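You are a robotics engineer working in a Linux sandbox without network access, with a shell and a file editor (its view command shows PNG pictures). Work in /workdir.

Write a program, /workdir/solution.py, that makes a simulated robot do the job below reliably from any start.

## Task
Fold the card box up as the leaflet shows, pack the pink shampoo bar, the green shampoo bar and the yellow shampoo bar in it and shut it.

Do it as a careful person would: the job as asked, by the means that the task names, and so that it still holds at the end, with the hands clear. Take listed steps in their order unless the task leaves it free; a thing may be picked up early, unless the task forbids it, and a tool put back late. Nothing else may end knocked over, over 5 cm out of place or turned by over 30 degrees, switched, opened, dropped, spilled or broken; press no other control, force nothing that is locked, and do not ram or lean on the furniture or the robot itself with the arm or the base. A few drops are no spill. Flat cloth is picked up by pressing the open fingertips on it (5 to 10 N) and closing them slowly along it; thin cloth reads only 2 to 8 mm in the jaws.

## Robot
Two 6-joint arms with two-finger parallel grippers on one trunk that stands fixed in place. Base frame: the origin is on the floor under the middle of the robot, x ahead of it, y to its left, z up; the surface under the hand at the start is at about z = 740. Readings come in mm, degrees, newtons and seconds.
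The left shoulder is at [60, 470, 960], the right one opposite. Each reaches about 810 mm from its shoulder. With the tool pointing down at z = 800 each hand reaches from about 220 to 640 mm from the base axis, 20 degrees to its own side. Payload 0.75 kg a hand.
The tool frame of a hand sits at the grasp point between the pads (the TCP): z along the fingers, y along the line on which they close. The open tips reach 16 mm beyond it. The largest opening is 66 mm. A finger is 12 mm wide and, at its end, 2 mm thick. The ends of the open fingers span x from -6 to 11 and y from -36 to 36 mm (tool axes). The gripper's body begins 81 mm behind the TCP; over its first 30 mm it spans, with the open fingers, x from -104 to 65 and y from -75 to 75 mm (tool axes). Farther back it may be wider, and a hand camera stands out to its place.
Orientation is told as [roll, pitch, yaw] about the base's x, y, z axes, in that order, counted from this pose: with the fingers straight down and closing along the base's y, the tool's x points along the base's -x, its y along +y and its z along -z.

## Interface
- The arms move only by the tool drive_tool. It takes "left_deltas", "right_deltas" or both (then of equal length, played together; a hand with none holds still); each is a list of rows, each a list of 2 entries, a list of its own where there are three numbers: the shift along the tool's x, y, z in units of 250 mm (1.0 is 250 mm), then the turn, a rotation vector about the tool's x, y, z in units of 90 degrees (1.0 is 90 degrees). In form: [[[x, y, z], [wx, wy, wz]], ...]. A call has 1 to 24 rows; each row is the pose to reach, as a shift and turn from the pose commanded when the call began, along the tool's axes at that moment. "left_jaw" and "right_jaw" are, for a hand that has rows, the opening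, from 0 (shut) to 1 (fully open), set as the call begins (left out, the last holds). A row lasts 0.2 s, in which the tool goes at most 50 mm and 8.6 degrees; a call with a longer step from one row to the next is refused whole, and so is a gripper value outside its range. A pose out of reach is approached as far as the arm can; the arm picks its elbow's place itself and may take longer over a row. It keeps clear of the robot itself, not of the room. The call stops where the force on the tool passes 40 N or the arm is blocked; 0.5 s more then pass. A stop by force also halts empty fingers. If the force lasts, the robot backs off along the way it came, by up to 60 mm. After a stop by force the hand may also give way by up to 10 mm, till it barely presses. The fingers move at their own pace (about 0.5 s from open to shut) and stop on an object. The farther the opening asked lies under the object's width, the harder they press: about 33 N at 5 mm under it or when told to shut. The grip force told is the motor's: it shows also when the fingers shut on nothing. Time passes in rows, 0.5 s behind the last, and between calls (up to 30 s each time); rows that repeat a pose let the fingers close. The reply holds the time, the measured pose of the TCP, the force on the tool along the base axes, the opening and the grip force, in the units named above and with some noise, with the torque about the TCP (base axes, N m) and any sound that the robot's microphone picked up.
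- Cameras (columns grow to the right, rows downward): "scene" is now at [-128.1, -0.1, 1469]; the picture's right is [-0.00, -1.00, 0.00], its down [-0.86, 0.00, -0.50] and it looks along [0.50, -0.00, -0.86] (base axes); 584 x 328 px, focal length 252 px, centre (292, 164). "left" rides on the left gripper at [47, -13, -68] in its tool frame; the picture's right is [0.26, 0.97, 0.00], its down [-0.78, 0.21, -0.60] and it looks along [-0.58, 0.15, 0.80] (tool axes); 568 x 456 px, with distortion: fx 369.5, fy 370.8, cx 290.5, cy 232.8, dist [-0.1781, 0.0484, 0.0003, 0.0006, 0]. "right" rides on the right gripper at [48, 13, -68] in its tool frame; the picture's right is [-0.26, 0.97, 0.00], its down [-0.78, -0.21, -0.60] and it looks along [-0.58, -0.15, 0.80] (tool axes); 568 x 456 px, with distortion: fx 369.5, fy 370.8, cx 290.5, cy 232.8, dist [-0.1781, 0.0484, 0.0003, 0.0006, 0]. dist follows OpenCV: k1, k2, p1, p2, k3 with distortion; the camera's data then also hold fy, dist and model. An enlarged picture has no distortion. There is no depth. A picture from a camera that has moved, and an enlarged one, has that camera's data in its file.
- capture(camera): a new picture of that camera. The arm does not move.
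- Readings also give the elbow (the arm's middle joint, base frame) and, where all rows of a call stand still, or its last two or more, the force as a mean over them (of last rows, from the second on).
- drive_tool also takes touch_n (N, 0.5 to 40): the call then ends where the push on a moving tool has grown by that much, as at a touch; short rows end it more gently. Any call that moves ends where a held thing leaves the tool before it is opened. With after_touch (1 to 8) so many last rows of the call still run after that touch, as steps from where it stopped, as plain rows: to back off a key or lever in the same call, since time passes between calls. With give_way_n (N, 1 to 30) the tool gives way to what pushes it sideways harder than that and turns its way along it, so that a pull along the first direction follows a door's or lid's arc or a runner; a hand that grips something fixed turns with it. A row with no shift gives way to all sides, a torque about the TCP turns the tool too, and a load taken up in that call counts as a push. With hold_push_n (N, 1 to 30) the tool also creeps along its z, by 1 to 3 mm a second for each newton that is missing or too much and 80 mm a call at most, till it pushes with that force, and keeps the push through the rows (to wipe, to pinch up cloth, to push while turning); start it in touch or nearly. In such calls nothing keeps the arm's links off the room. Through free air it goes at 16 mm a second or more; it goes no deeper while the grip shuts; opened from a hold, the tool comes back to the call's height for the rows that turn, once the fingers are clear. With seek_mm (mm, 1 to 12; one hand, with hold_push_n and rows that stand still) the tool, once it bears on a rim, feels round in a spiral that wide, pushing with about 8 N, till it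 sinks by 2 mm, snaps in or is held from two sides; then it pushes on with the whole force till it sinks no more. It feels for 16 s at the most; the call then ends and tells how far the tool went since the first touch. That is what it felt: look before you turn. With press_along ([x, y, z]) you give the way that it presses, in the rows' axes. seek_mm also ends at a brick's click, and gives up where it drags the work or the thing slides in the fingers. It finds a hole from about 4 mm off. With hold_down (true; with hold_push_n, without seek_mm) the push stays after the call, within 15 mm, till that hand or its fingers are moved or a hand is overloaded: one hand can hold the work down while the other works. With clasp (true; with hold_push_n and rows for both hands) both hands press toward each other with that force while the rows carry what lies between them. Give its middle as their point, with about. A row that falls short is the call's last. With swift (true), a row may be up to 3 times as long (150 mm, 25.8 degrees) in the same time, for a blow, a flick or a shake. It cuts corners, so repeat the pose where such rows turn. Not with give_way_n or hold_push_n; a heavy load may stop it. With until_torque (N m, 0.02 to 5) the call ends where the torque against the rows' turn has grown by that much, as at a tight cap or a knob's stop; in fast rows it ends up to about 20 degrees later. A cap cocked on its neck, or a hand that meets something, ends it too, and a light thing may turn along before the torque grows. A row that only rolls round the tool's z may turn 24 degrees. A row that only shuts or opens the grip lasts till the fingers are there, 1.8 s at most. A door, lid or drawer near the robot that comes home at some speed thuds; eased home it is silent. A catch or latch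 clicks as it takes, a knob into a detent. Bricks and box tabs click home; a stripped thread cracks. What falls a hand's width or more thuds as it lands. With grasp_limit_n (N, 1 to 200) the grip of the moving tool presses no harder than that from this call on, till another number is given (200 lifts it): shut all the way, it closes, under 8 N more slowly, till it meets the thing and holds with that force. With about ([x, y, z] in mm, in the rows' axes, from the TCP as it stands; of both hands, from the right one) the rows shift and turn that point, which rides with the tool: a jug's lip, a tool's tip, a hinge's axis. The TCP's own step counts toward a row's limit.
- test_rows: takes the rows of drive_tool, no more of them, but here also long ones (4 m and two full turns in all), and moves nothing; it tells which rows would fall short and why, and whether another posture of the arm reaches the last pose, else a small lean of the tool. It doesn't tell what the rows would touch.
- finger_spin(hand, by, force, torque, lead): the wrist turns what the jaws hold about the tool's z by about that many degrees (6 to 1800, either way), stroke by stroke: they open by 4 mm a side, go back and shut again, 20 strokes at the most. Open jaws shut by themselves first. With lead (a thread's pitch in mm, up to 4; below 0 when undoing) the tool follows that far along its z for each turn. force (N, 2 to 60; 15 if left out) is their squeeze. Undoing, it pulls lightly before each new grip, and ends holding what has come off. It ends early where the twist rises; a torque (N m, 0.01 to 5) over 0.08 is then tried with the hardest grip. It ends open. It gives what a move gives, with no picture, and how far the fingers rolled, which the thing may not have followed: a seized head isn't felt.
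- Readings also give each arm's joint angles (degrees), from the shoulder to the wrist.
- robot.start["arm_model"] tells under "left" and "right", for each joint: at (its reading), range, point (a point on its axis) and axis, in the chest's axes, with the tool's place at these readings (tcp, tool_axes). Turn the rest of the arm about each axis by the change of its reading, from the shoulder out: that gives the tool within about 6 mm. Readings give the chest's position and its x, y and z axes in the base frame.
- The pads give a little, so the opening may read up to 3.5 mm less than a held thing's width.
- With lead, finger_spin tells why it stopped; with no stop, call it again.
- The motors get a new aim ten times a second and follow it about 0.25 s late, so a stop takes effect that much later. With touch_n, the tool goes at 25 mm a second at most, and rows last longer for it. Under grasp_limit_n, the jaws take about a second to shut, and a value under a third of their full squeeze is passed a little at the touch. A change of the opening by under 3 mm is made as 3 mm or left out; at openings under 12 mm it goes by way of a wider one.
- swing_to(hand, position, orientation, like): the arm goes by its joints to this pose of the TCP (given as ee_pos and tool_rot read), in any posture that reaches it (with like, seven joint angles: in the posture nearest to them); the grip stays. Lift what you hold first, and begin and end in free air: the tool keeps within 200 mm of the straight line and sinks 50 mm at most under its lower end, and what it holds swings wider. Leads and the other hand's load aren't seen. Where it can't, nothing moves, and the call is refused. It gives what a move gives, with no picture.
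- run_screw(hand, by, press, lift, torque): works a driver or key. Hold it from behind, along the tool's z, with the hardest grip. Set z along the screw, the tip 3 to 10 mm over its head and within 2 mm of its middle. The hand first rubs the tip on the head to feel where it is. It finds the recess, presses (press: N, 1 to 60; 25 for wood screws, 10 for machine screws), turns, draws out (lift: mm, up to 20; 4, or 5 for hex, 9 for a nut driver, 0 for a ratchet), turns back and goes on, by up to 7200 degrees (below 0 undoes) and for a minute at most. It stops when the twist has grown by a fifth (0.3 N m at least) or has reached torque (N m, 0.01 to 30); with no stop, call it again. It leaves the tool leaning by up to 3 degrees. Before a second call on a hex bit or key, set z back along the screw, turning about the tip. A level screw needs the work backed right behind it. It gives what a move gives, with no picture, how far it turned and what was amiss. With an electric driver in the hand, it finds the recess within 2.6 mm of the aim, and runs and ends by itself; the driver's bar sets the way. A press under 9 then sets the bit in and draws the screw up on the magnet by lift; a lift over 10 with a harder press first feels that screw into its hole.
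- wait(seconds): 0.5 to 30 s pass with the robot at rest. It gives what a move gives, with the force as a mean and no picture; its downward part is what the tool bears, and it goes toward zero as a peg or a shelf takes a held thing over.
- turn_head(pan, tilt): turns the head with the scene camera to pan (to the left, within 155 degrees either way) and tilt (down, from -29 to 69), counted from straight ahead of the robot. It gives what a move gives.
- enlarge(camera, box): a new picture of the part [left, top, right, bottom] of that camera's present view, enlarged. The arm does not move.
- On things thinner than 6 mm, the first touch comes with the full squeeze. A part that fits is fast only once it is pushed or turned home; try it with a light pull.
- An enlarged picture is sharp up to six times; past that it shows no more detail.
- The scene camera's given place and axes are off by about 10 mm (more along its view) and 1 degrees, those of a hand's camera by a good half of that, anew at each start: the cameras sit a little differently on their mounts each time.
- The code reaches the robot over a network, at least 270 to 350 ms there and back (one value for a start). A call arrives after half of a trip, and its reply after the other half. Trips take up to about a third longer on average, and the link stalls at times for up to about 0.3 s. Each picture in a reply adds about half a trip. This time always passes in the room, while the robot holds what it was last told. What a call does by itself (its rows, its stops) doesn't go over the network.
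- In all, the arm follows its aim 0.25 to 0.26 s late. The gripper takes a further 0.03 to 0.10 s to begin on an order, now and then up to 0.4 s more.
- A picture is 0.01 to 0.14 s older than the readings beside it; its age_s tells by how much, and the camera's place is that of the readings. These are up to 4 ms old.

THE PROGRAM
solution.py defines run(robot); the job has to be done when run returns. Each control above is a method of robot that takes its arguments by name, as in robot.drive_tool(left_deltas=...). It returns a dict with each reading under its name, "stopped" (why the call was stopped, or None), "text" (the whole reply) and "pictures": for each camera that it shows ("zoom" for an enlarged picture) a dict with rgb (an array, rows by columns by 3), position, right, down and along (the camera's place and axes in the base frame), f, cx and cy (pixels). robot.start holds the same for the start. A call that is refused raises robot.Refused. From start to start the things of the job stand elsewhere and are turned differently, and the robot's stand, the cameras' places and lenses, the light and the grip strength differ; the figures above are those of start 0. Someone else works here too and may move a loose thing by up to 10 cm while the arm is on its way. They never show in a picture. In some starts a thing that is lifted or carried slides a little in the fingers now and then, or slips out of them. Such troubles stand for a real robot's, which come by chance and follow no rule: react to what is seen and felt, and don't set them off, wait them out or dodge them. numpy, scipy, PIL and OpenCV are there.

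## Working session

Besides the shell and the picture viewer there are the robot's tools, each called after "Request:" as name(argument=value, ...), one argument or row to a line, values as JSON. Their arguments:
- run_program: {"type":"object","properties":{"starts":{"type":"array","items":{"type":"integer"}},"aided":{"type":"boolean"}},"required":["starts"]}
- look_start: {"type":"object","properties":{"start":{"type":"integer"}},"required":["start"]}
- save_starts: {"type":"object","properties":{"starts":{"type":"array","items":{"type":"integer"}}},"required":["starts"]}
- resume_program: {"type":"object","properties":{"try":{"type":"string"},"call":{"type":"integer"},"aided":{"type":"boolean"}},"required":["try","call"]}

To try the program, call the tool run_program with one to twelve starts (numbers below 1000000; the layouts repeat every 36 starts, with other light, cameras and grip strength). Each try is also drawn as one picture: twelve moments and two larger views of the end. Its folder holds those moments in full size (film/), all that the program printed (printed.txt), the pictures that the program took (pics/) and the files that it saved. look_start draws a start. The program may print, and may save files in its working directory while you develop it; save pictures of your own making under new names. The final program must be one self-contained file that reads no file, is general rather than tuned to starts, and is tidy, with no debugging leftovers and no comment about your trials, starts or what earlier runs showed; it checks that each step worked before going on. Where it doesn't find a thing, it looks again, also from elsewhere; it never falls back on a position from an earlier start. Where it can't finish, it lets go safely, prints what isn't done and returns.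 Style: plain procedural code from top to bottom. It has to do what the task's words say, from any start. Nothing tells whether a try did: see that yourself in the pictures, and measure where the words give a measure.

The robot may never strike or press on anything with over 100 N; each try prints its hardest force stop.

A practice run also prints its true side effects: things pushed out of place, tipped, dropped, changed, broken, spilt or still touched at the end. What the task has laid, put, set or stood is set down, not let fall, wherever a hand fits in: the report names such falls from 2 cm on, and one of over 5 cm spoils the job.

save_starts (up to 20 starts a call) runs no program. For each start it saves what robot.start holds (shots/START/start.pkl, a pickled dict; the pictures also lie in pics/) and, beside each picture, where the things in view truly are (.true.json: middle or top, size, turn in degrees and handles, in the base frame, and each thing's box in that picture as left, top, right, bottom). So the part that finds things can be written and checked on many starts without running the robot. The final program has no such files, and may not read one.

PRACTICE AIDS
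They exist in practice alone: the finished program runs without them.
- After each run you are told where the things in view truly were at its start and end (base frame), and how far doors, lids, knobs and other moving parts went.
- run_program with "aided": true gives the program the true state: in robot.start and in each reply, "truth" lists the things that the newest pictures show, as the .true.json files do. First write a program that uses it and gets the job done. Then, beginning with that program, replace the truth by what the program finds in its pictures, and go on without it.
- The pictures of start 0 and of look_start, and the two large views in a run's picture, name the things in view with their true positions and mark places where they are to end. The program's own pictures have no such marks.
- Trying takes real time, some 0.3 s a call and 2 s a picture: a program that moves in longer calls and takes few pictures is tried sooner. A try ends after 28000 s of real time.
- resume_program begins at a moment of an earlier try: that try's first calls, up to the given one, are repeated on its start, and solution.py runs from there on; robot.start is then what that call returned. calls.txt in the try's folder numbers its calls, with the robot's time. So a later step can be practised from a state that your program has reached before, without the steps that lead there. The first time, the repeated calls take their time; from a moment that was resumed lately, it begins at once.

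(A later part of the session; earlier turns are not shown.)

```bash
cd /workdir; cat src/7_run.py src/5_front.py
```

```text
# ---------------------------------------------------------------- shutting the lid

SHUT = dict(back=87.5, lid=94, flap=85)


def lid_angle(crease):
    """The lid's angle, from the place of the fingertip that bears on it."""
    return heading(tip_place(crease, 1) - (0, 46.6)) % 360 - 90


def is_shut():
    """A lid that is not down leaves a bar in sight, or else hides the edge of the far side."""
    box.angle.update(SHUT)
    picture = scene_picture(corners(box.p, box.yaw), 30)
    places = [search(picture, rig.scene_pose, 30, [box.yaw + turn]) for turn in range(-9, 10, 3)]
    fits = [refine(picture, rig.scene_pose, *place, box.angle, spread((8, 8, 3), creases=1.5))
            for place in places + [(box.p, box.yaw)]]
    bars = [find_bar(picture, rig.scene_pose, colour) for colour in COLOURS]
    far = MARKS.panel == NAMES.index(('side', -1))
    return not any(bars) and any(fit.quality > .75 and far[fit.matched].sum() > .7 * far[fit.shown].sum()
                                 for fit in filter(None, fits))


def bring_lid_over(pin, crease, back, lid):
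    """Push back wall and lid up until the flap has come out from between the fingers, and on with
    them shut.  A lid that leans over the box already is pushed low down, to stand the wall up first."""
    if back + lid < 75:
        angle = back + .75 * lid
        hover, start = astride_flap(crease, angle)
        travel('right', hover, jaw=OPEN, grasp_limit_n=200)
        steps = [(a, 10, 2, 116) for a in np.linspace(angle - 8, 90, 6)]
        steps += [(90, 20, 2, 116), (90, 30, 2, 108), (90, 40, 2, 92)]
        path = [start] + [behind_lid(crease, *step) for step in steps]
        for part in (path[:4], path[4:7], path[7:]):
            check_pin(pin)
            drive('right', part, hold=1)
        drive('right', [behind_lid(crease, 90, 40, 2, 88, opening, -46) for opening in (44, 22, 0)], jaw=0, hold=1)
    else:
        p, R, _ = behind_lid(crease, back, lid - 10, 0, 35, 0, -46)
        travel('right', (p - 80 * R[:, 2], R), jaw=0, grasp_limit_n=200)
        drive('right', [behind_lid(crease, a, 45, 3, 35, 0, -46) for a in np.linspace(back - 10, 90, 6)], hold=1)
    check_pin(pin)
    drive('right', [behind_lid(crease, 90, a, 2, 80, 0, -46) for a in (50, 57, 63)], hold=1)


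def push_lid(crease, angle, push):
    """Push the lid toward an angle, but no harder than a few degrees of lead allow."""
    go('right', behind_lid(crease, 90, min(angle, lid_angle(crease) + 8), push, 80, 0, -46), hold=1)


def lift_off_front(pin, crease):
    """Lift the left fingertip off the front wall.  If it has dug into the card, so that the box holds
    it back, lever it out against the lid's edge, or wedge it out by pressing the lid home."""
    for opening in (9, 9, 0, 0, 0, 0):
        x, z = tip_place(pin, 1)
        go('left', outer_tip(pin, x + 10, z + 15, -43, width('left')), hold=1)
        if tip_place(pin, 1)[1] > z + 10:
            return
        go('left', outer_tip(pin, x, z, -43, opening), jaw=opening, push=-2 * UP, hold=2)
        push_lid(crease, 89, 6)
        go('left', outer_tip(pin, x, z, -27, opening), push=-2 * UP, hold=1)
    raise Trouble('the left fingertip sticks in the front wall')


def tuck_flap(pin, crease):
    """The left hand, which holds the front wall, turns the flap in behind it with its upper finger
    and then makes way for the lid.  It leaves only when the right hand holds the box by the lid."""
    drive('left', [outer_tip(pin, 0, 48, -tilt, 9) for tilt in (40, 34, 29)], push=force(pin, -4, -10))
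    for tilt, lid in ((31, 68), (33, 74), (38, 77), (43, 80)):
        go('left', outer_tip(pin, 0, 48, -tilt, 15), jaw=15, push=force(pin, -3.5, -7.5), hold=1)
        push_lid(crease, lid, 4)
    if lid_angle(crease) < 70:
        raise Trouble('the flap does not go in')
    lift_off_front(pin, crease)
    for _ in range(2):
        push_lid(crease, 89, 6)
    unpin_front(pin, 24)


def shut_lid():
    """The right hand brings the lid over and presses it home, while the left one tucks the flap in."""
    if 'lid' in doubted() and is_shut():
        return
    keep_in_reach()
    if box.angle['back'] + box.angle['lid'] < 26:
        raise_back_wall()
    pin, crease = pin_front(0), lid_crease()
    expect([dict(back=back, lid=lid, flap=68) for back in range(6, 91, 6) for lid in range(0, 85, 6)
            if back >= 30 or lid == 0])
    bring_lid_over(pin, crease, box.angle['back'], box.angle['lid'])
    tuck_flap(pin, crease)
    park('left')
    if lid_angle(crease) > 75:
        go('right', behind_lid(crease, 90, 90, 6, 80, 0, -46), hold=15)
    for by in (10, 30, 80):
        rise('right', by)
    park('right')
    call('wait', seconds=5)
    if not is_shut():
        raise Trouble('the lid does not stay shut')


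# ---------------------------------------------------------------- the job

def get_ready():
    for hand in HANDS:
        settle(hand)
        park(hand)
    calibrate()
    x = corners(box.p, box.yaw)[:, 0]
    job.near, job.far = x.min(), max(512, x.max() + 12)


def let_go():
    """Open both hands and draw them back, first the one that moved last while the other still holds."""
    for hand in sorted(HANDS, key=lambda hand: hand != rig.last):
        for _ in range(3):
            try:
                p, R = pose(hand)
                if p[2] < TABLE + 220:
                    go(hand, (p, R), jaw=min(OPEN, width(hand) + 14), hold=2)
                    go(hand, (p - 35 * R[:, 2], R))
                    go(hand, (p - 35 * R[:, 2] + 50 * UP, R), jaw=OPEN, hold=2)
                settle(hand)
                park(hand)
                break
            except Trouble:
                restart(hand, read_pose(hand))


STEPS = [('find the box', get_ready),
         ('find the bars and make room', make_room),
         ('raise one side', raise_first_side),
         ('raise the other side', raise_other_side),
         ('fold the ears in', fold_ears),
         ('bend the inner wall', bend_hook),
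         ('roll the front wall over', roll_front),
         ('fold the far wing', lambda: fold_wing(-1)),
         ('fold the near wing', lambda: fold_wing(1)),
         ('lift the flap', lift_flap),
         ('raise the back wall', raise_back_wall),
         ('pack the bars', pack_bars),
         ('shut the lid', shut_lid),
         ('put the board back', return_board)]


def run(robot):
    warnings.filterwarnings('ignore', 'Gimbal lock')
    rig.robot, rig.reading = robot, dict(robot.start)
    for k, (what, step) in enumerate(STEPS):
        for _ in range(4):
            try:
                step()
                break
            except Trouble as trouble:
                print(f'Trying to {what}: {trouble}.')
                let_go()
        else:
            print('Not done: ' + ', '.join(what for what, _ in STEPS[k:]) + '.')
            return
    print('The box is folded, packed and shut.')


# ---------------------------------------------------------------- the front wall and its roll-over

ROLLED = dict(front=89, top=82, inner=97)


def hook_angle():
    return box.angle['top'] + box.angle['inner']


def scoop(crease, angle, radius, tilt, opening, push):
    """The outer fingertip under a panel at this angle, pushing it on."""
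    return (*outer_tip(crease, *HINGE + turned(angle, radius, -CARD / 2), tilt, opening),
            force(crease, *turned(angle, 0, push)))


def bend_hook():
    """Bend the inner wall up against the front wall, so that it will fold inward later."""
    def left_crease():
        return crease_at('left', 25, -118, (0, -1), (1, 0))

    look()
    poses = [('left', outer_tip(left_crease(), x, z, -42, 26)) for x, z in ((60, 4), (-10, 45))]
    room = [WHOLE, (-30, 70, -190, -150, 0), (-50, 100, -240, -150, 12)]
    bring((372, -215), stroke_poses(0, -120, (0, -1), 45, 30) + poses, room)
    for _ in range(7):
        if hook_angle() > 8.5:
            break
        expect_between('top', -2, 50)
        stroke(crease_at('right', 0, -120, (0, -1)), 45, hook_angle(), 30, 0)
        look_at_crease(0, -120, (0, -1))
    else:
        raise Trouble('the inner wall does not lift')
    if hook_angle() < 55:
        lean_on('right', (-15, -94), (0, -1), 38, 15)
        seen_from_hand('left', (25, -120, 10), tilted(left_crease(), -42))
        crease = left_crease()
        expect_between('top', 0, 96)
        travel('left', outer_tip(crease, 60, 70, -42, 26), jaw=26, grasp_limit_n=200)
        drive('left', [outer_tip(crease, x, 4, -42, 26) for x in (60, 36)])
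        drive('left', [scoop(crease, angle, 36, -42, 26, 6) for angle in np.linspace(12, 128, 13)], hold=16)
        drive('left', [outer_tip(crease, x, z, -42, 26) for x, z in ((-10, 45), (20, 55), (60, 70))])
        park('left')
        rise('right', 70)
        look_at_crease(0, -120, (0, -1))
    if hook_angle() < 55:
        raise Trouble('the inner wall does not stay bent')


def hook_pinch(crease, wall, hook, radius=24):
    """The pose that pinches the bent inner wall, which points this way, with the front wall at an angle."""
    return inner_tip(crease, *HINGE + turned(wall, 45.1) + turned(hook, radius), hook - 90, 0)


def stand_front_wall(crease):
    """Get a fingertip under the front wall and push it upright.  Returns the push that this takes."""
    wall, hook = box.angle['front'], hook_angle()
    if wall < 11:
        travel('left', hook_pinch(crease, wall, wall + hook, 85), jaw=34, grasp_limit_n=200)
        go('left', hook_pinch(crease, wall, wall + hook))
        grip('left', 0, 4)
        drive('left', [hook_pinch(crease, a, hook + 30 * a / 45) for a in np.linspace(0, 45, 8)[1:]],
              push=4 * UP, hold=15)
        go('left', hook_pinch(crease, 20, hook + 15))
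        grip('left', OPEN)
        wall = 13
    else:
        travel('left', outer_tip(crease, 62, 90, -20, OPEN), jaw=OPEN, grasp_limit_n=200)
    x, z = np.maximum(HINGE + turned(wall - 12, 36), 5)
    drive('left', [outer_tip(crease, 62, z + 20, -20, OPEN), outer_tip(crease, 54, z, -38, OPEN),
                   outer_tip(crease, x, z, -38, OPEN)])
    drive('left', [scoop(crease, a, 33, -38, OPEN, 6) for a in np.linspace(wall + 5, 90, 10)], hold=1)
    push = 6
    for _ in range(3):
        short = tip_place(crease, 1)[0] - CARD / 2
        if short < 1:
            break
        push = min(14, push + max(1.5, .8 * short))
        go('left', outer_tip(crease, 1.5, 34.5, -38, OPEN), push=force(crease, -push, 0), still=True, hold=1)
    return push


def roll_over(crease, push):
    """With the outer tip against the upright wall, fold the inner wall down with the inner tip and
    squeeze the two together, rocking the hand until the tabs are in their slots."""
    go('left', outer_tip(crease, 1.5, 34, -50, OPEN), push=force(crease, -push, 0))
    go('left', outer_tip(crease, 1.5, 34, -50, 48), push=force(crease, -push, 0), jaw=48, hold=1)
    for bend, z, inward, down in ((80, 32, .8 * push, 2), (95, 31, .6 * push, 4), (110, 29, 3, 7)):
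        flat = 6.8 * (bend > 90)
        gap = vec(1.5, z) - (-flat, 46.6) - turned(90 + bend, 37 - flat, -CARD / 2)
        opening = np.hypot(*gap)
        go('left', outer_tip(crease, 1.5, z, heading(gap), opening), push=force(crease, -inward, -down),
           jaw=opening, hold=1, turn=4)
    go('left', outer_tip(crease, 1.5, 26, -2, opening), push=force(crease, -2, -12), hold=1, turn=4)
    closing = ((24, 0, 35), (21, 2, 31), (18, 3, 27), (16, 4, 23), (14, 5, 20))
    drive('left', [outer_tip(crease, 1.5, *step) for step in closing], jaw=0, grasp_limit_n=7, push=-12 * UP, hold=4)
    for _ in range(3):
        if rig.clicks >= 2:
            break
        z = tip_place(crease, 1)[1]
        go('left', outer_tip(crease, 1.5, z, 5, min(18, width('left'))), jaw=0, grasp_limit_n=200, push=-6 * UP, hold=3)
        for _ in range(4):
            opening = max(10, width('left') - 5)
            go('left', outer_tip(crease, 1.5, z, -9, opening), turn=3, hold=1)
            go('left', outer_tip(crease, 1.5, z, 6, opening), turn=3, hold=1, push=-4 * UP)
            if width('left') < 11:
                break
        if rig.clicks < 2:
            opening = width('left') + 6
            go('left', outer_tip(crease, 3, 3, 5, opening), jaw=opening, push=-6 * UP, hold=2)
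    for x, opening in ((6, 22), (15, 50)):
        go('left', outer_tip(crease, x, 18, 6 - opening / 12, opening), jaw=opening, hold=1)
    go('left', outer_tip(crease, 15, 80, -10, 50))


def front_is_rolled():
    if rig.clicks >= 2:
        expect([ROLLED])
    look()
    return rig.clicks >= 2 and box.angle['front'] > 83 and hook_angle() > 165


def roll_front():
    """The right hand holds the base while the left one stands the front wall up and rolls it over."""
    def left_crease():
        return crease_at('left', 15, -71.5, (0, -1), (1, 0))

    if front_is_rolled():
        return
    poses = [('left', outer_tip(left_crease(), *step)) for step in ((1.5, 6, 6, 22), (54, 5, -38, OPEN))]
    poses.append(('right', inner_tip(crease_at('right', -15, 40, (0, -1)), 0, CARD, 30, 0)))
    room = [(-102, 102, -128, 290, 0), (-102, 102, -140, 0, 12), (-15, 45, -138, 0, 0), (-20, 50, -182, 0, 12)]
    bring((350, -95), poses, room)
    lean_on('right', (-15, 40), (0, -1), 30, 16)
    seen_from_hand('left', (15, -100, 20), tilted(left_crease(), -20))
    crease = left_crease()
    expect([dict(front=wall, top=top, inner=inner) for wall in range(0, 85, 4)
            for top, inner in ((65, 3), (80, 10), (85, 35), (85, 65))] + [ROLLED])
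    roll_over(crease, stand_front_wall(crease))
    park('left')
    rise('right', 90)
    if not front_is_rolled():
        raise Trouble('the tabs are not in their slots')


# ---------------------------------------------------------------- wings, flap and back wall

def fold_wing(s):
    """With the lid still flat on the table, fold one of its wings square."""
    look()
    bring((390 + 20 * s, -115 + 25 * s), stroke_poses(92.3 * s, 196, (s, 0), 35.7, 36), [BUILT])
    fold_up(('wing', s), 92.3 * s, 196, (s, 0), 35.7, 87, 36, 4)


def lift_flap():
    """Lift the flap just enough to take it by its faces; it has to keep its spring."""
    look()
    bring((385, -110), stroke_poses(0, 249.6, (0, 1), 36.7, 30), [BUILT])
    fold_up('flap', 0, 249.6, (0, 1), 36.7, 37, 30, 0)


def front_crease():
    return crease_at('left', 0, -68, (0, -1), (1, 0))


def lid_crease():
    return crease_at('right', 0, 71.5, (0, 1))


def pin_front(over):
    """Hold the box down by its front wall, with the left hand leaning out of the lid's way.  The tip
    stands on the wall, or reaches this far over it so that the finger bears with its back."""
    seen_from_hand('left', (0, -40, 30), tilted(front_crease(), -40))
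    crease, z = front_crease(), 48 - over / 4
    travel('left', outer_tip(crease, 0, 110, -46, 9), jaw=9, grasp_limit_n=200)
    for _ in range(3):
        go('left', outer_tip(crease, -over, z + 7, -46, 9), step=15)
        press('left', outer_tip(crease, -over, z, -46, 9), 9)
        crease.height = tip_place(crease, 1)[1]
        if crease.height > z - 4 - over / 4:
            return crease
        go('left', outer_tip(crease, 2 - over, z + 9, -46, 9))
        crease.origin = crease.origin - 2.5 * crease.out
    raise Trouble('the top of the front wall was missed')


def check_pin(crease):
    """The pressing fingertip sinks when the wall has gone from under it."""
    if tip_place(crease, 1)[1] < crease.height - 3:
        raise Trouble('the box has slid from under the left hand')


def unpin_front(crease, back):
    """Draw the left fingers back along their length, then well away from the box."""
    drive('left', [outer_tip(crease, x, z, -42, width('left')) for x, z in ((back, 49 + back), (80, 95))])


def flap_pinch(crease, back, flap, radius=22, lid=0):
    """The pose that pinches the flap, which points this way, with the back wall at an angle."""
    at = HINGE + turned(back, 45.1) + turned(back + lid, 133) + turned(flap, radius)
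    return inner_tip(crease, *at, flap - 90, 0)


def behind_lid(crease, back, lid, push=2, radius=116, opening=OPEN, tilt=-42):
    """The outer fingertip on the outside of the lid, pushing it shut."""
    at = HINGE + turned(back, 45.1) + turned(back + lid, radius, -CARD / 2)
    return (*outer_tip(crease, *at, tilt, opening), force(crease, *turned(back + lid, 0, push)))


def astride_flap(crease, angle):
    """A straight way in behind a lid at this angle for the open fingers, one on either side of the flap."""
    p, R = inner_tip(crease, *HINGE + turned(angle, 178) + turned(angle + 62, 14), -42, 0)
    return [(p + depth * R[:, 2], R) for depth in (-55, 40)]


def packing_poses():
    """The poses of packing and shutting that ask most of the arms."""
    poses = [('left', bar_pose(u - 8, lean, height)) for u, lean in zip(SLOTS, (12, 26, 32)) for height in (0, 60)]
    return poses + [('left', outer_tip(front_crease(), 0, 48, -29, 9)),
                    ('right', behind_lid(lid_crease(), 90, 80, 0, 80, 0, -46)[:2])]


def bring_to_pack(*more):
    bring((max(330, job.near + 70), -60), packing_poses() + list(more), [BUILT, (-40, 40, -100, 0, 12)])


def keep_in_reach():
    """Look at the built box, and fetch it back if it has been pushed too far."""
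    look()
    if min(leeway(hand, *goal) for hand, goal in packing_poses()) < 0:
        bring_to_pack()


def raise_back_wall():
    """Bend the flap, lift the lid by it and push the back wall upright.  It springs half way back,
    which leaves the box open for packing."""
    look()
    bring_to_pack(('right', flap_pinch(lid_crease(), 0, 40)), ('right', flap_pinch(lid_crease(), 66, 133)))
    back, lid = box.angle['back'], box.angle['lid']
    if back > 33:
        return
    pin, crease, flap = pin_front(15), lid_crease(), back + lid + box.angle['flap']
    expect(*[[dict(back=a, lid=b, flap=c) for a in range(0, 60, 2) for c in range(38, 75, 6)] for b in (0, 28)])
    travel('right', flap_pinch(crease, back, flap, 80, lid), jaw=34, grasp_limit_n=200)
    go('right', flap_pinch(crease, back, flap, lid=lid))
    grip('right', 0, 4)
    if width('right') < 1:
        raise Trouble('the flap was missed')
    drive('right', [flap_pinch(crease, back, a) for a in np.linspace(flap, min(133, back + 122), 9)[1:]], hold=8)
    go('right', flap_pinch(crease, back, back + 90))
    drive('right', [flap_pinch(crease, a, 67 + a) for a in np.linspace(back, 66, 9)], hold=10)
    drive('right', [flap_pinch(crease, a, 67 + a) for a in (52, 34)])
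    grip('right', OPEN)
    rise('right', 45)
    upright = [behind_lid(crease, a, 10) for a in range(30, 91, 10)] + [behind_lid(crease, 90, 15)]
    drive('right', astride_flap(crease, max(28, back)) + upright[:3])
    check_pin(pin)
    drive('right', upright[3:], hold=10)
    drive('right', [behind_lid(crease, a, 5) for a in range(80, 29, -10)] + astride_flap(crease, 38)[::-1])
    rise('left', 8)
    unpin_front(pin, 8)
    park('left')
    look()
    if box.angle['back'] < 24:
        raise Trouble('the back wall did not rise')
```

```bash
cd /workdir; export OMP_NUM_THREADS=1 OPENBLAS_NUM_THREADS=1; cat vt.py; ls -d runs/* | sed 's/_start.*//' | uniq -c | tail -30; (timeout 500 python3 t40.py 122 102 110 > /tmp/h_new.txt 2>&1 &) ; SRC=/workdir/bak/src_121 timeout 500 python3 t40.py 122 102 110 > /tmp/h_old.txt 2>&1; sleep 5; cat /tmp/h_new.txt; echo; cat /tmp/h_old.txt
```

```text
"dev helpers: load the source parts into one namespace, load pictures, draw fits"
import json,pickle,glob,sys,time,os,re
import numpy as np
from PIL import Image
_src=''.join(open(f).read() for f in sorted(glob.glob(os.environ.get('SRC','/workdir/src')+'/[0-9]_*.py')))
exec(compile(_src,'src','exec'),globals())
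warnings.simplefilter('ignore'); np.set_printoptions(precision=1,suppress=True,linewidth=200)
def load(f):
    p=json.load(open(f.replace('.png','.json'))); p={k:(np.array(v) if isinstance(v,list) else v) for k,v in p.items()}
    p['rgb']=np.array(Image.open(f).convert('RGB')); return p
def draw(p,fit=None,eye=None,angle=None,k=1):
    im=cv2.resize(p['rgb'],None,fx=k,fy=k,interpolation=cv2.INTER_CUBIC); im=np.uint8(np.clip(im*(190/np.percentile(im,97)),0,255))
    m=fit.marks if fit else visible_marks(p,eye,angle,MARKS.kind>=0)
    for i,q in enumerate(m.pixel):
        c=(0,0,255) if not fit else (0,255,0) if m.index[i] in fit.matched else (255,0,0) if m.index[i] in fit.shown else (0,120,255)
        cv2.circle(im,(int((q[0]+.5)*k*16-8),int((q[1]+.5)*k*16-8)),16,c,-1,cv2.LINE_AA,4)
    return im
def sheet(ims,cols=3,out='/workdir/m.png',labels=None):
    h=max(i.shape[0] for i in ims); w=max(i.shape[1] for i in ims); W=np.zeros((h*((len(ims)+cols-1)//cols),w*cols,3),np.uint8)
    for k,i in enumerate(ims):
        i=np.ascontiguousarray(i)
        if labels: cv2.putText(i,str(labels[k]),(4,14),0,.5,(0,255,255),1,cv2.LINE_AA)
        W[h*(k//cols):h*(k//cols)+i.shape[0],w*(k%cols):w*(k%cols)+i.shape[1]]=i
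    Image.fromarray(W).save(out)
TN={'front':'front wall','top':'wall top','inner':'inner wall','back':'back wall','lid':'lid','flap':'lid flap'}
for s,n in ((1,'right'),(-1,'left')):
    TN.update({('side',s):n+' side',('wing',s):n+' lid wing',('front ear',s):n+' front ear',('back ear',s):n+' back ear'})
import copy
def runlog(run):
    L=pickle.load(open(f'/workdir/runs/{run}/log.pkl','rb')); F=sorted((f for f in glob.glob(f'/workdir/runs/{run}/pics/*.png') if '/000_' not in f),key=lambda f:int(os.path.basename(f).split('_')[0]))
    P=[e for e in L if e['kind']=='pic']
    for e,f in zip(P[::-1],F[::-1]): e['file']=f; assert e['cam'] in f
    return L
def restore(st):
    vars(box).update(copy.deepcopy(st['box'])); rig.scene_pose=st['scene_pose']
    for h in HANDS: vars(arms[h]).update(copy.deepcopy(st['arms'][h]))
def picof(run,e):
    global call
    rig.reading=e['reading']; p=load(e['file'])
    if e['cam'] in HANDS:
        call=lambda *a,**k:{'pictures':{e['cam']:p}}; return hand_picture(e['cam'])
    return prepare(p,[(rig.scene_pose,PLATE)])
def true_state(e):
    b=e['T']['card box']; return vec(*b['centre'][:2],TABLE),b['yaw'],{n:(e['T'].get(TN[n],{}).get('now',0) if n!='base' else 0) for n in NAMES}
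def reobserve(run,e):
    "repeat an observation; returns picture, ok, last fit"
    global refine
    restore(e['state']); q=picof(run,e); fits=[]; r=refine
    def refine(*a,**k):
        f=r(*a,**k); fits.append(f); return f
    try: ok=observe(q,*e['observe'])
    finally: refine=r
    return q,ok,fits
     12 runs/093
      1 runs/094
      1 runs/095
      1 runs/096
      1 runs/097
      1 runs/098
      1 runs/099
      1 runs/100
      1 runs/101
     12 runs/102
      1 runs/103
      1 runs/104
      1 runs/105
      1 runs/106
      1 runs/107
      1 runs/108
     12 runs/109
      4 runs/110
      1 runs/111
      1 runs/112
      1 runs/113
      1 runs/114
      1 runs/115
      1 runs/116
      1 runs/117
      1 runs/118
      1 runs/119
      1 runs/120
      1 runs/121
     12 runs/122
122_start243  | [416. -22.] | 189 | 0.95 236 [ 1. -1.  2.] [0.5 0.3 0. ] | 0.95 236 [ 1. -1.  1.] [0.4 0.3 0. ] | 3.0s
122_start242  | [ 376. -174.] | 339 | 0.94 206 [  2.   0. -16.] [-0.2  0.   0. ] | 0.95 200 [  2.   1. -17.] [-0.3  0.   0. ] | 3.0s
122_start241  | [288.  10.] | 165 | 0.94 131 [ 0. -0. -0.] [ 0.1 -0.   0. ] | 0.94 134 [ 0. -1. -0.] [ 0.2 -0.   0. ] | 2.9s
122_start240  | [ 368. -198.] | 183 | 0.95 176 [ 2. -1. -1.] [0.1 0.6 0. ] | 0.95 176 [ 2. -1. -1.] [0.1 0.6 0. ] | 2.9s
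122_start239  | [ 296. -198.] | 156 | 0.94 136 [-6.  1. 15.] [-0.1 -0.9 -0.1] | 0.95 142 [-6.  1. 15.] [-0.1 -0.9 -0.1] | 2.9s
122_start238  | [ 248. -122.] | 177 | 0.94 123 [-2. -2. -8.] [ 0.8 -1.  -0. ] | 0.94 125 [-3. -2. -9.] [ 0.8 -1.2 -0. ] | 2.8s
122_start237  | [376. -58.] | 153 | 0.95 174 [ 0.  2. -4.] [-0.8 -0.   0. ] | 0.95 174 [ 1.  3. -4.] [-1.   0.1  0. ] | 2.7s
122_start236  | [344. -42.] | 219 | 0.96 182 [ 1. -2. 13.] [ 0.6  0.6 -0. ] | 0.95 182 [ 1. -2. 13.] [ 0.6  0.7 -0. ] | 2.8s
122_start235  | [ 416. -298.] | 180 | 0.95 235 [ -2.  -3. -12.] [ 0.7 -1.  -0.1] | 0.95 235 [ -2.  -3. -12.] [ 0.7 -1.  -0.1] | 2.8s
122_start234  | [ 360. -134.] | 165 | 0.96 171 [-2. -3.  7.] [ 1.2 -0.3 -0. ] | 0.95 174 [-2. -3.  7.] [ 1.3 -0.3 -0. ] | 2.8s
122_start233  | [316. -86.] | 12 | 0.94 136 [ 0. -2. -7.] [ 0.9 -0.2 -0.1] | 0.94 136 [ 0. -2. -7.] [ 0.9 -0.2 -0.1] | 2.9s
122_start232  | [ 396. -122.] | 168 | 0.95 226 [-2.  1. 10.] [-0.2 -0.2  0. ] | 0.94 233 [-2.  1. 10.] [-0.2 -0.2  0. ] | 3.0s
110_start228  | [ 380. -166.] | 336 | 0.95 195 [ 14.  -1. -25.] [-1.1  0.5  0.1] | 0.95 195 [ 14.  -1. -24.] [-1.2  0.6  0.1] | 2.9s
110_start227  | [424. -50.] | 198 | 0.96 235 [-1.  0.  6.] [-0.1  0.1  0. ] | 0.96 235 [-1.  0.  6.] [-0.1  0.1  0. ] | 2.9s
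110_start226  | [ 324. -134.] | 192 | 0.95 180 [-3.  3. 10.] [-0.7 -0.4  0.1] | 0.94 182 [-3.  3. 10.] [-0.7 -0.4  0.1] | 2.9s
110_start223  | [ 328. -190.] | 159 | 0.95 154 [-14.   8.  39.] [-0.9 -0.  -0. ] | 0.95 155 [-14.   8.  39.] [-1.  0. -0.] | 2.9s
102_start204  | [ 344. -186.] | 180 | 0.96 172 [-0.  1.  4.] [-0.2  0.  -0. ] | 0.96 172 [-0.  1.  4.] [-0.2  0.  -0. ] | 2.9s
102_start203  | [ 332. -218.] | 159 | 0.95 149 [ -2.  -3. -11.] [ 1.  -1.1 -0. ] | 0.95 152 [ -3.  -3. -11.] [ 1.  -1.2 -0. ] | 2.9s
102_start201  | [368. -82.] | 153 | 0.95 176 [-3. -2.  3.] [ 0.9 -0.6  0. ] | 0.96 177 [-3. -3.  2.] [ 0.9 -0.6  0. ] | 2.7s
102_start200  | [344. -26.] | 219 | 0.96 182 [  4.   1. -13.] [-0.4  0.4 -0.1] | 0.96 179 [  4.   1. -13.] [-0.5  0.4 -0.1] | 2.7s
102_start198  | [ 340. -110.] | 165 | 0.95 155 [-4. -0.  2.] [ 0.2 -0.9 -0. ] | 0.95 166 [-4. -0.  1.] [ 0.2 -0.9 -0. ] | 3.0s
102_start196  | [ 396. -126.] | 168 | 0.94 230 [-2.  1.  2.] [-0.2 -0.5 -0. ] | 0.94 231 [-2.  0.  3.] [-0.2 -0.4 -0. ] | 2.9s
102_start194  | [ 396. -178.] | 165 | 0.92 207 [ 2.  1. -9.] [-0.5  0.4  0.1] | 0.91 206 [  2.   1. -10.] [-0.5  0.4  0.1] | 2.9s
102_start190  | [ 320. -146.] | 192 | 0.94 170 [-3.  0.  7.] [ 0.2 -0.4 -0. ] | 0.94 181 [-3.  0.  7.] [ 0.2 -0.4  0. ] | 3.2s
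102_start189  | [ 312. -190.] | 174 | 0.94 141 [  1.  -1. -12.] [ 0.3 -0.2 -0. ] | 0.95 141 [  1.  -1. -13.] [ 0.2 -0.3 -0. ] | 3.2s
102_start188  | [404.  26.] | 171 | 0.96 236 [ 1.  1. -8.] [-0.5  0.1 -0. ] | 0.96 236 [ 1.  1. -8.] [-0.5  0.2 -0. ] | 3.1s
102_start186  | [292. -70.] | 147 | 0.94 126 [  2.   1. -24.] [-0.3 -0.5  0. ] | 0.94 126 [  2.   1. -24.] [-0.4 -0.5  0. ] | 2.9s
102_start184  | [424. -70.] | 201 | 0.95 235 [ 2.  1. -6.] [-0.6  0.4  0.1] | 0.95 235 [ 2.  1. -7.] [-0.6  0.3  0.1] | 3.1s

122_start243  | [416. -22.] | 189 | 0.95 236 [ 1. -1.  1.] [0.5 0.3 0. ] | 0.95 236 [ 1. -1. -0.] [0.4 0.2 0. ] | 2.9s
122_start242  | [ 376. -174.] | 339 | 0.88 206 [  2.   0. -15.] [-0.3  0.1  0. ] | 0.91 194 [  2.   1. -16.] [-0.3  0.1  0. ] | 3.0s
122_start241  | [288.  10.] | 165 | 0.93 131 [ 0. -1. -0.] [0.2 0.  0. ] | 0.93 130 [ 0. -1. -0.] [0.2 0.  0. ] | 3.0s
122_start240  | [ 368. -198.] | 183 | 0.95 176 [ 2. -1. -2.] [0.1 0.6 0. ] | 0.96 176 [ 2. -1. -2.] [0.1 0.6 0. ] | 3.0s
122_start239  | [ 296. -198.] | 156 | 0.94 136 [-6.  1. 16.] [-0.1 -0.8 -0.1] | 0.95 140 [-6.  1. 16.] [-0.  -0.8 -0.1] | 2.9s
122_start238  | [ 248. -122.] | 177 | 0.94 123 [-3. -2. -9.] [ 0.8 -1.1 -0. ] | 0.93 126 [ -3.  -2. -11.] [ 0.8 -1.3 -0. ] | 2.6s
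122_start237  | [376. -58.] | 153 | 0.91 174 [ 0.  2. -5.] [-0.8  0.   0. ] | 0.91 174 [ 1.  2. -4.] [-0.9  0.1  0. ] | 2.7s
122_start236  | [344. -42.] | 219 | 0.9 182 [ 1. -1. 11.] [ 0.3  0.7 -0. ] | 0.92 181 [ 2. -1. 11.] [ 0.3  0.7 -0. ] | 2.7s
122_start235  | [ 416. -298.] | 180 | 0.95 235 [ -2.  -3. -13.] [ 0.7 -1.1 -0.1] | 0.95 235 [ -2.  -3. -15.] [ 0.7 -1.2 -0.1] | 2.9s
122_start234  | [ 360. -134.] | 165 | 0.93 170 [-1. -3.  7.] [ 1.2 -0.3 -0. ] | 0.96 174 [-1. -3.  7.] [ 1.3 -0.3 -0. ] | 2.8s
122_start233  | [316. -86.] | 12 | 0.94 136 [ 1. -2. -7.] [ 0.9 -0.1 -0.1] | 0.94 135 [ 1. -2. -7.] [ 0.9 -0.1 -0.1] | 2.6s
122_start232  | [ 396. -122.] | 168 | 0.86 226 [-2.  1. 10.] [-0.1 -0.2  0. ] | 0.84 233 [-2.  1. 11.] [-0.1 -0.2  0. ] | 2.6s
110_start228  | [ 380. -166.] | 336 | 0.83 195 [ 14.  -1. -23.] [-1.2  0.8  0.1] | 0.82 193 [ 14.  -1. -22.] [-1.2  0.8  0.1] | 2.7s
110_start227  | [424. -50.] | 198 | 0.95 235 [-1.  0.  3.] [-0.1 -0.   0. ] | 0.94 235 [-1.  0.  4.] [-0.1  0.   0. ] | 2.9s
110_start226  | [ 324. -134.] | 192 | 0.94 180 [-3.  3.  8.] [-0.8 -0.5  0.1] | 0.94 182 [-4.  3.  7.] [-0.8 -0.6  0.1] | 2.8s
110_start223  | [ 328. -190.] | 159 | 0.94 154 [-14.   8.  39.] [-0.9  0.  -0. ] | 0.95 155 [-14.   8.  39.] [-0.9  0.  -0. ] | 2.8s
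102_start204  | [ 344. -186.] | 180 | 0.94 172 [-0.  1.  3.] [-0.1 -0.  -0. ] | 0.94 176 [-1.  1.  2.] [-0.2 -0.1 -0. ] | 2.8s
102_start203  | [ 332. -218.] | 159 | 0.92 149 [ -2.  -3. -12.] [ 1.  -1.1 -0. ] | 0.94 152 [ -2.  -3. -11.] [ 1.1 -1.1 -0. ] | 2.7s
102_start201  | [368. -82.] | 153 | 0.95 176 [-2. -3.  2.] [ 1.  -0.6 -0. ] | 0.93 176 [-2. -3.  2.] [ 1.  -0.6  0. ] | 2.7s
102_start200  | [344. -26.] | 219 | 0.93 182 [  4.   1. -16.] [-0.8  0.4 -0.1] | 0.91 178 [  4.   1. -15.] [-0.7  0.4 -0.1] | 2.7s
102_start198  | [ 340. -110.] | 165 | 0.95 154 [-4. -0. -1.] [ 0.3 -1.  -0. ] | 0.95 166 [-4. -0. -2.] [ 0.2 -1.1 -0. ] | 2.8s
102_start196  | [ 396. -126.] | 168 | 0.85 230 [-2.  0.  2.] [-0.1 -0.4 -0. ] | 0.82 231 [-2.  0.  3.] [-0.  -0.4 -0. ] | 2.8s
102_start194  | [ 396. -178.] | 165 | 0.83 207 [  2.   0. -10.] [-0.4  0.4  0.1] | 0.82 206 [  2.   1. -10.] [-0.5  0.4  0.1] | 2.8s
102_start190  | [ 320. -146.] | 192 | 0.95 170 [-3.  0.  6.] [ 0.2 -0.5 -0. ] | 0.94 180 [-3.  0.  5.] [ 0.2 -0.5  0. ] | 2.9s
102_start189  | [ 312. -190.] | 174 | 0.93 141 [  1.  -1. -13.] [ 0.3 -0.3 -0. ] | 0.94 141 [  1.  -1. -13.] [ 0.2 -0.3 -0. ] | 3.0s
102_start188  | [404.  26.] | 171 | 0.95 236 [  1.   1. -12.] [-0.5 -0.  -0. ] | 0.91 236 [  1.   1. -10.] [-0.5  0.1 -0. ] | 3.2s
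102_start186  | [292. -70.] | 147 | 0.94 126 [  2.   0. -24.] [-0.2 -0.4  0. ] | 0.94 125 [  2.   1. -25.] [-0.3 -0.5  0. ] | 3.0s
102_start184  | [424. -70.] | 201 | 0.92 235 [ 2.  1. -9.] [-0.6  0.3  0.1] | 0.91 235 [ 2.  1. -9.] [-0.5  0.3  0.1] | 2.9s
```

```bash
cd /workdir; export OMP_NUM_THREADS=1 OPENBLAS_NUM_THREADS=1; cat src/dev.py; ls t5*.py t6*.py; grep -l is_shut t*.py
```

```text
# ================= development only
import pickle, copy, base64, zlib, traceback
np.set_printoptions(precision=1,suppress=True,linewidth=200)
D=SimpleNamespace(n=0,log=[],T={},fresh={},bars=[],out=[],cheat=False,resume=None,last=99,tries=3)
TN={'front':'front wall','top':'wall top','inner':'inner wall','back':'back wall','lid':'lid','flap':'lid flap'}
SN={'front':'F','top':'T','inner':'I','back':'B','lid':'L','flap':'P'}
for _s,_n in ((1,'right'),(-1,'left')):
    TN.update({('side',_s):_n+' side',('wing',_s):_n+' lid wing',('front ear',_s):_n+' front ear',('back ear',_s):_n+' back ear'})
    SN.update({(k,_s):v+'+-'[_s<0] for k,v in (('side','s'),('wing','w'),('front ear','f'),('back ear','b'))})
def dp(*a): D.out.append('%3d %4.0fs '%(D.n,rig.reading.get('t',0))+' '.join(('%.1f'%x if isinstance(x,float) else str(x)) for x in a))
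def _truth(r):
    if r.get('truth'):
        D.fresh={t['name'].replace('card box ',''):t for t in r['truth']}; D.T.update(D.fresh)
        D.bars=[t for t in r['truth'] if t['name']=='shampoo bar']
def _state(): return copy.deepcopy(dict(box=vars(box),arms={h:vars(a) for h,a in arms.items()},scene_pose=rig.scene_pose,job=vars(job),rig={k:v for k,v in vars(rig).items() if k not in('robot','reading','scene')},
    scene=rig.scene and {k:(v.shape if k=='rgb' else v) for k,v in rig.scene.items()}))
def _reading(): return {k:v for k,v in rig.reading.items() if k not in('pictures','text','truth','arm_model')}
_call=call
def call(control,**a):
    D.n+=1
    try: r=_call(control,**a)
    except Trouble as e:
        D.n-=1; dp('REFUSED',str(e)[:150]); raise
    _truth(r)
    if r.get('stopped'): dp('   STOP',r['stopped'][:110])
    for l in r['text'].splitlines():
        if 'heard' in l: dp('   SOUND',l[:80])
    if control in('capture','enlarge'):
        D.log.append(dict(kind='pic',n=D.n,cam=a['camera'] if control=='capture' else 'zoom',state=_state(),T=copy.deepcopy(D.T),fresh=list(D.fresh),bars=D.bars,reading=_reading()))
    return r
_drive=drive
def drive(hand,path,**k):
    _drive(hand,path,**k); a=arms[hand]
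    fr=traceback.extract_stack(limit=6)[:-1]; who=next((f'{f.name}:{f.lineno}' for f in fr[::-1] if f.name not in('go','drive','grip','rise','press','travel','park')),'')
    D.log.append(dict(kind='move',n=D.n,who=who,hand=hand,sent=a.sent,aim=a.aim,q=a.q,way=a.way,read=read_joints(hand),offset=a.offset,push=path[-1][2] if len(path[-1])>2 else k.get('push',NO_PUSH),w=width(hand),f=rig.reading[hand+'_finger_force'],F=rig.reading[hand+'_contact_force'],t=rig.reading['t'],now={n:t.get('now') for n,t in D.fresh.items() if 'now' in t},box=D.T.get('card box'),bars=D.bars,est=(box.p,box.yaw),jaw=k.get('jaw')))
def tnow(n): return D.fresh.get(TN[n],{}).get('now',np.nan)
_observe=observe
def observe(picture,*a):
    D.log[-1]['observe']=copy.deepcopy(a); doubted=[n for o in box.unsure for n in o]
    ok=_observe(picture,*a); b=D.T.get('card box'); left=[n for o in box.unsure for n in o]
    s='OBS %s %s'%(picture.get('hand','head'),'ok' if ok else 'FAIL')
    if b:
        e=(box.p-b['centre'])@rot(UP*box.yaw); s+=' %.0f %.0f %.1f at %d,%d,%d'%(e[0],e[1],wrap(box.yaw-b['yaw']),*b['centre'][:2],b['yaw']%360)
        for n in NAMES[1:]:
            t=tnow(n)
            if n in doubted or abs(t-box.angle[n])>4: s+=' %s %.0f/%.0f'%(SN[n],box.angle[n],t)+'?'*(n in left)
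        if D.cheat:
            for n in NAMES[1:]:
                if abs(tnow(n)-box.angle[n])>6 and n not in left: box.angle[n]=tnow(n); s+=' CHEAT'+SN[n]
            if ok and np.hypot(*e[:2])>12: box.p,box.yaw=vec(*b['centre'][:2],TABLE),b['yaw']; ok=True; s+=' CHEAT'
    else: s+=' at %d,%d,%d'%(*box.p[:2],box.yaw%360)+''.join(' %s %.0f'%(SN[n],box.angle[n])+'?'*(n in left) for n in doubted)
    dp(s); return ok
_find_bar=find_bar
def find_bar(picture,camera,colour,foot=None):
    D.log[-1].setdefault('find',[]).append((camera,colour,foot)); b=_find_bar(picture,camera,colour,foot)
    s='BAR %s %s'%(picture.get('hand','head'),colour)
    if b:
        s+=' at %d,%d,%d e%.1f'%(*b.p,b.error)
        if D.bars: t=min(D.bars,key=lambda t:np.linalg.norm(b.p-t['centre'])); s+=' off %s %.0f tilt %s'%((b.p+11*UP-t['centre']).round(),(b.yaw-t['yaw']+45)%90-45,t.get('tilt'))
    dp(s); return b
_cif=colour_in_fingers
def colour_in_fingers(view,colour):
    m=_cif(view,colour)
    if traceback.extract_stack(limit=2)[0].name=='check_hold': dp('HOLD %.2f of %d, now %d'%(m[D.seen].sum()/max(1,D.seen.sum()),D.seen.sum(),m.sum()))
    else: D.seen=m
    return m
def _mark(name):
    f=globals()[name]
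    def g(*a,**k):
        dp('>',name,*[x for x in a if isinstance(x,(int,float,str)) or isinstance(x,tuple) and isinstance(x[0],str)]+[x for x in a if isinstance(x,np.ndarray) and x.shape==(3,)]); return f(*a,**k)
    globals()[name]=g
for _n in 'shove drag carry turn_ear stand_front_wall roll_over pin_front take_bar place_bar put_back let_go'.split(): _mark(_n)
def _wrap(k,what,step):
    def g():
        D.log.append(dict(kind='step',k=k,n=D.n,state=_state(),reading=_reading(),T=copy.deepcopy(D.T))); dp('==== STEP',k,what)
        try: step()
        except Trouble as e:
            dp('TROUBLE',e,[f'{f.name}:{f.lineno}' for f in traceback.extract_tb(e.__traceback__)[1:]]); D.tries-=1
            if D.tries<=0: raise SystemExit
            raise
    return what,g
_run=run; _S=list(STEPS)
def run(robot):
    _truth(robot.start); first=0
    if D.resume:
        e=pickle.loads(zlib.decompress(base64.b64decode(D.resume))); st=e['state']; first,D.n=e['k'],e['n']
        vars(box).update(st['box']); vars(job).update(st['job']); vars(rig).update(st['rig'])
        rig.scene={k:(np.zeros(v,np.uint8) if k=='rgb' else v) for k,v in st['scene'].items()}
        for h in HANDS: vars(arms[h]).update(st['arms'][h])
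        robot.start.update({k:v for k,v in e['reading'].items() if k not in robot.start}); D.T={**e['T'],**D.T}
    STEPS[:]=[_wrap(max(0,k-1),*s) for k,s in enumerate(STEPS) if first<=max(0,k-1)<=D.last]
    try: _run(robot)
    except SystemExit: print('gave up (dev)')
    except Exception: dp(traceback.format_exc()[-900:]); print('EXCEPTION',traceback.format_exc()[-300:])
    finally:
        D.log.append(dict(kind='step',k=min(D.last,len(_S)-2)+1,n=D.n,state=_state(),reading=_reading(),T=copy.deepcopy(D.T)))
        dp('END',' '.join('%s %.0f'%(SN[n],D.T.get(TN[n],{}).get('now',np.nan)) for n in NAMES[1:]))
        pickle.dump(D.log,open('log.pkl','wb')); open('dbg.txt','w').write('\n'.join(D.out)+'\n')
t5.py
t50.py
t51.py
t52.py
t53.py
t54.py
t55.py
t56.py
t57.py
t58.py
t59.py
t6.py
t60.py
t61.py
t18.py
```

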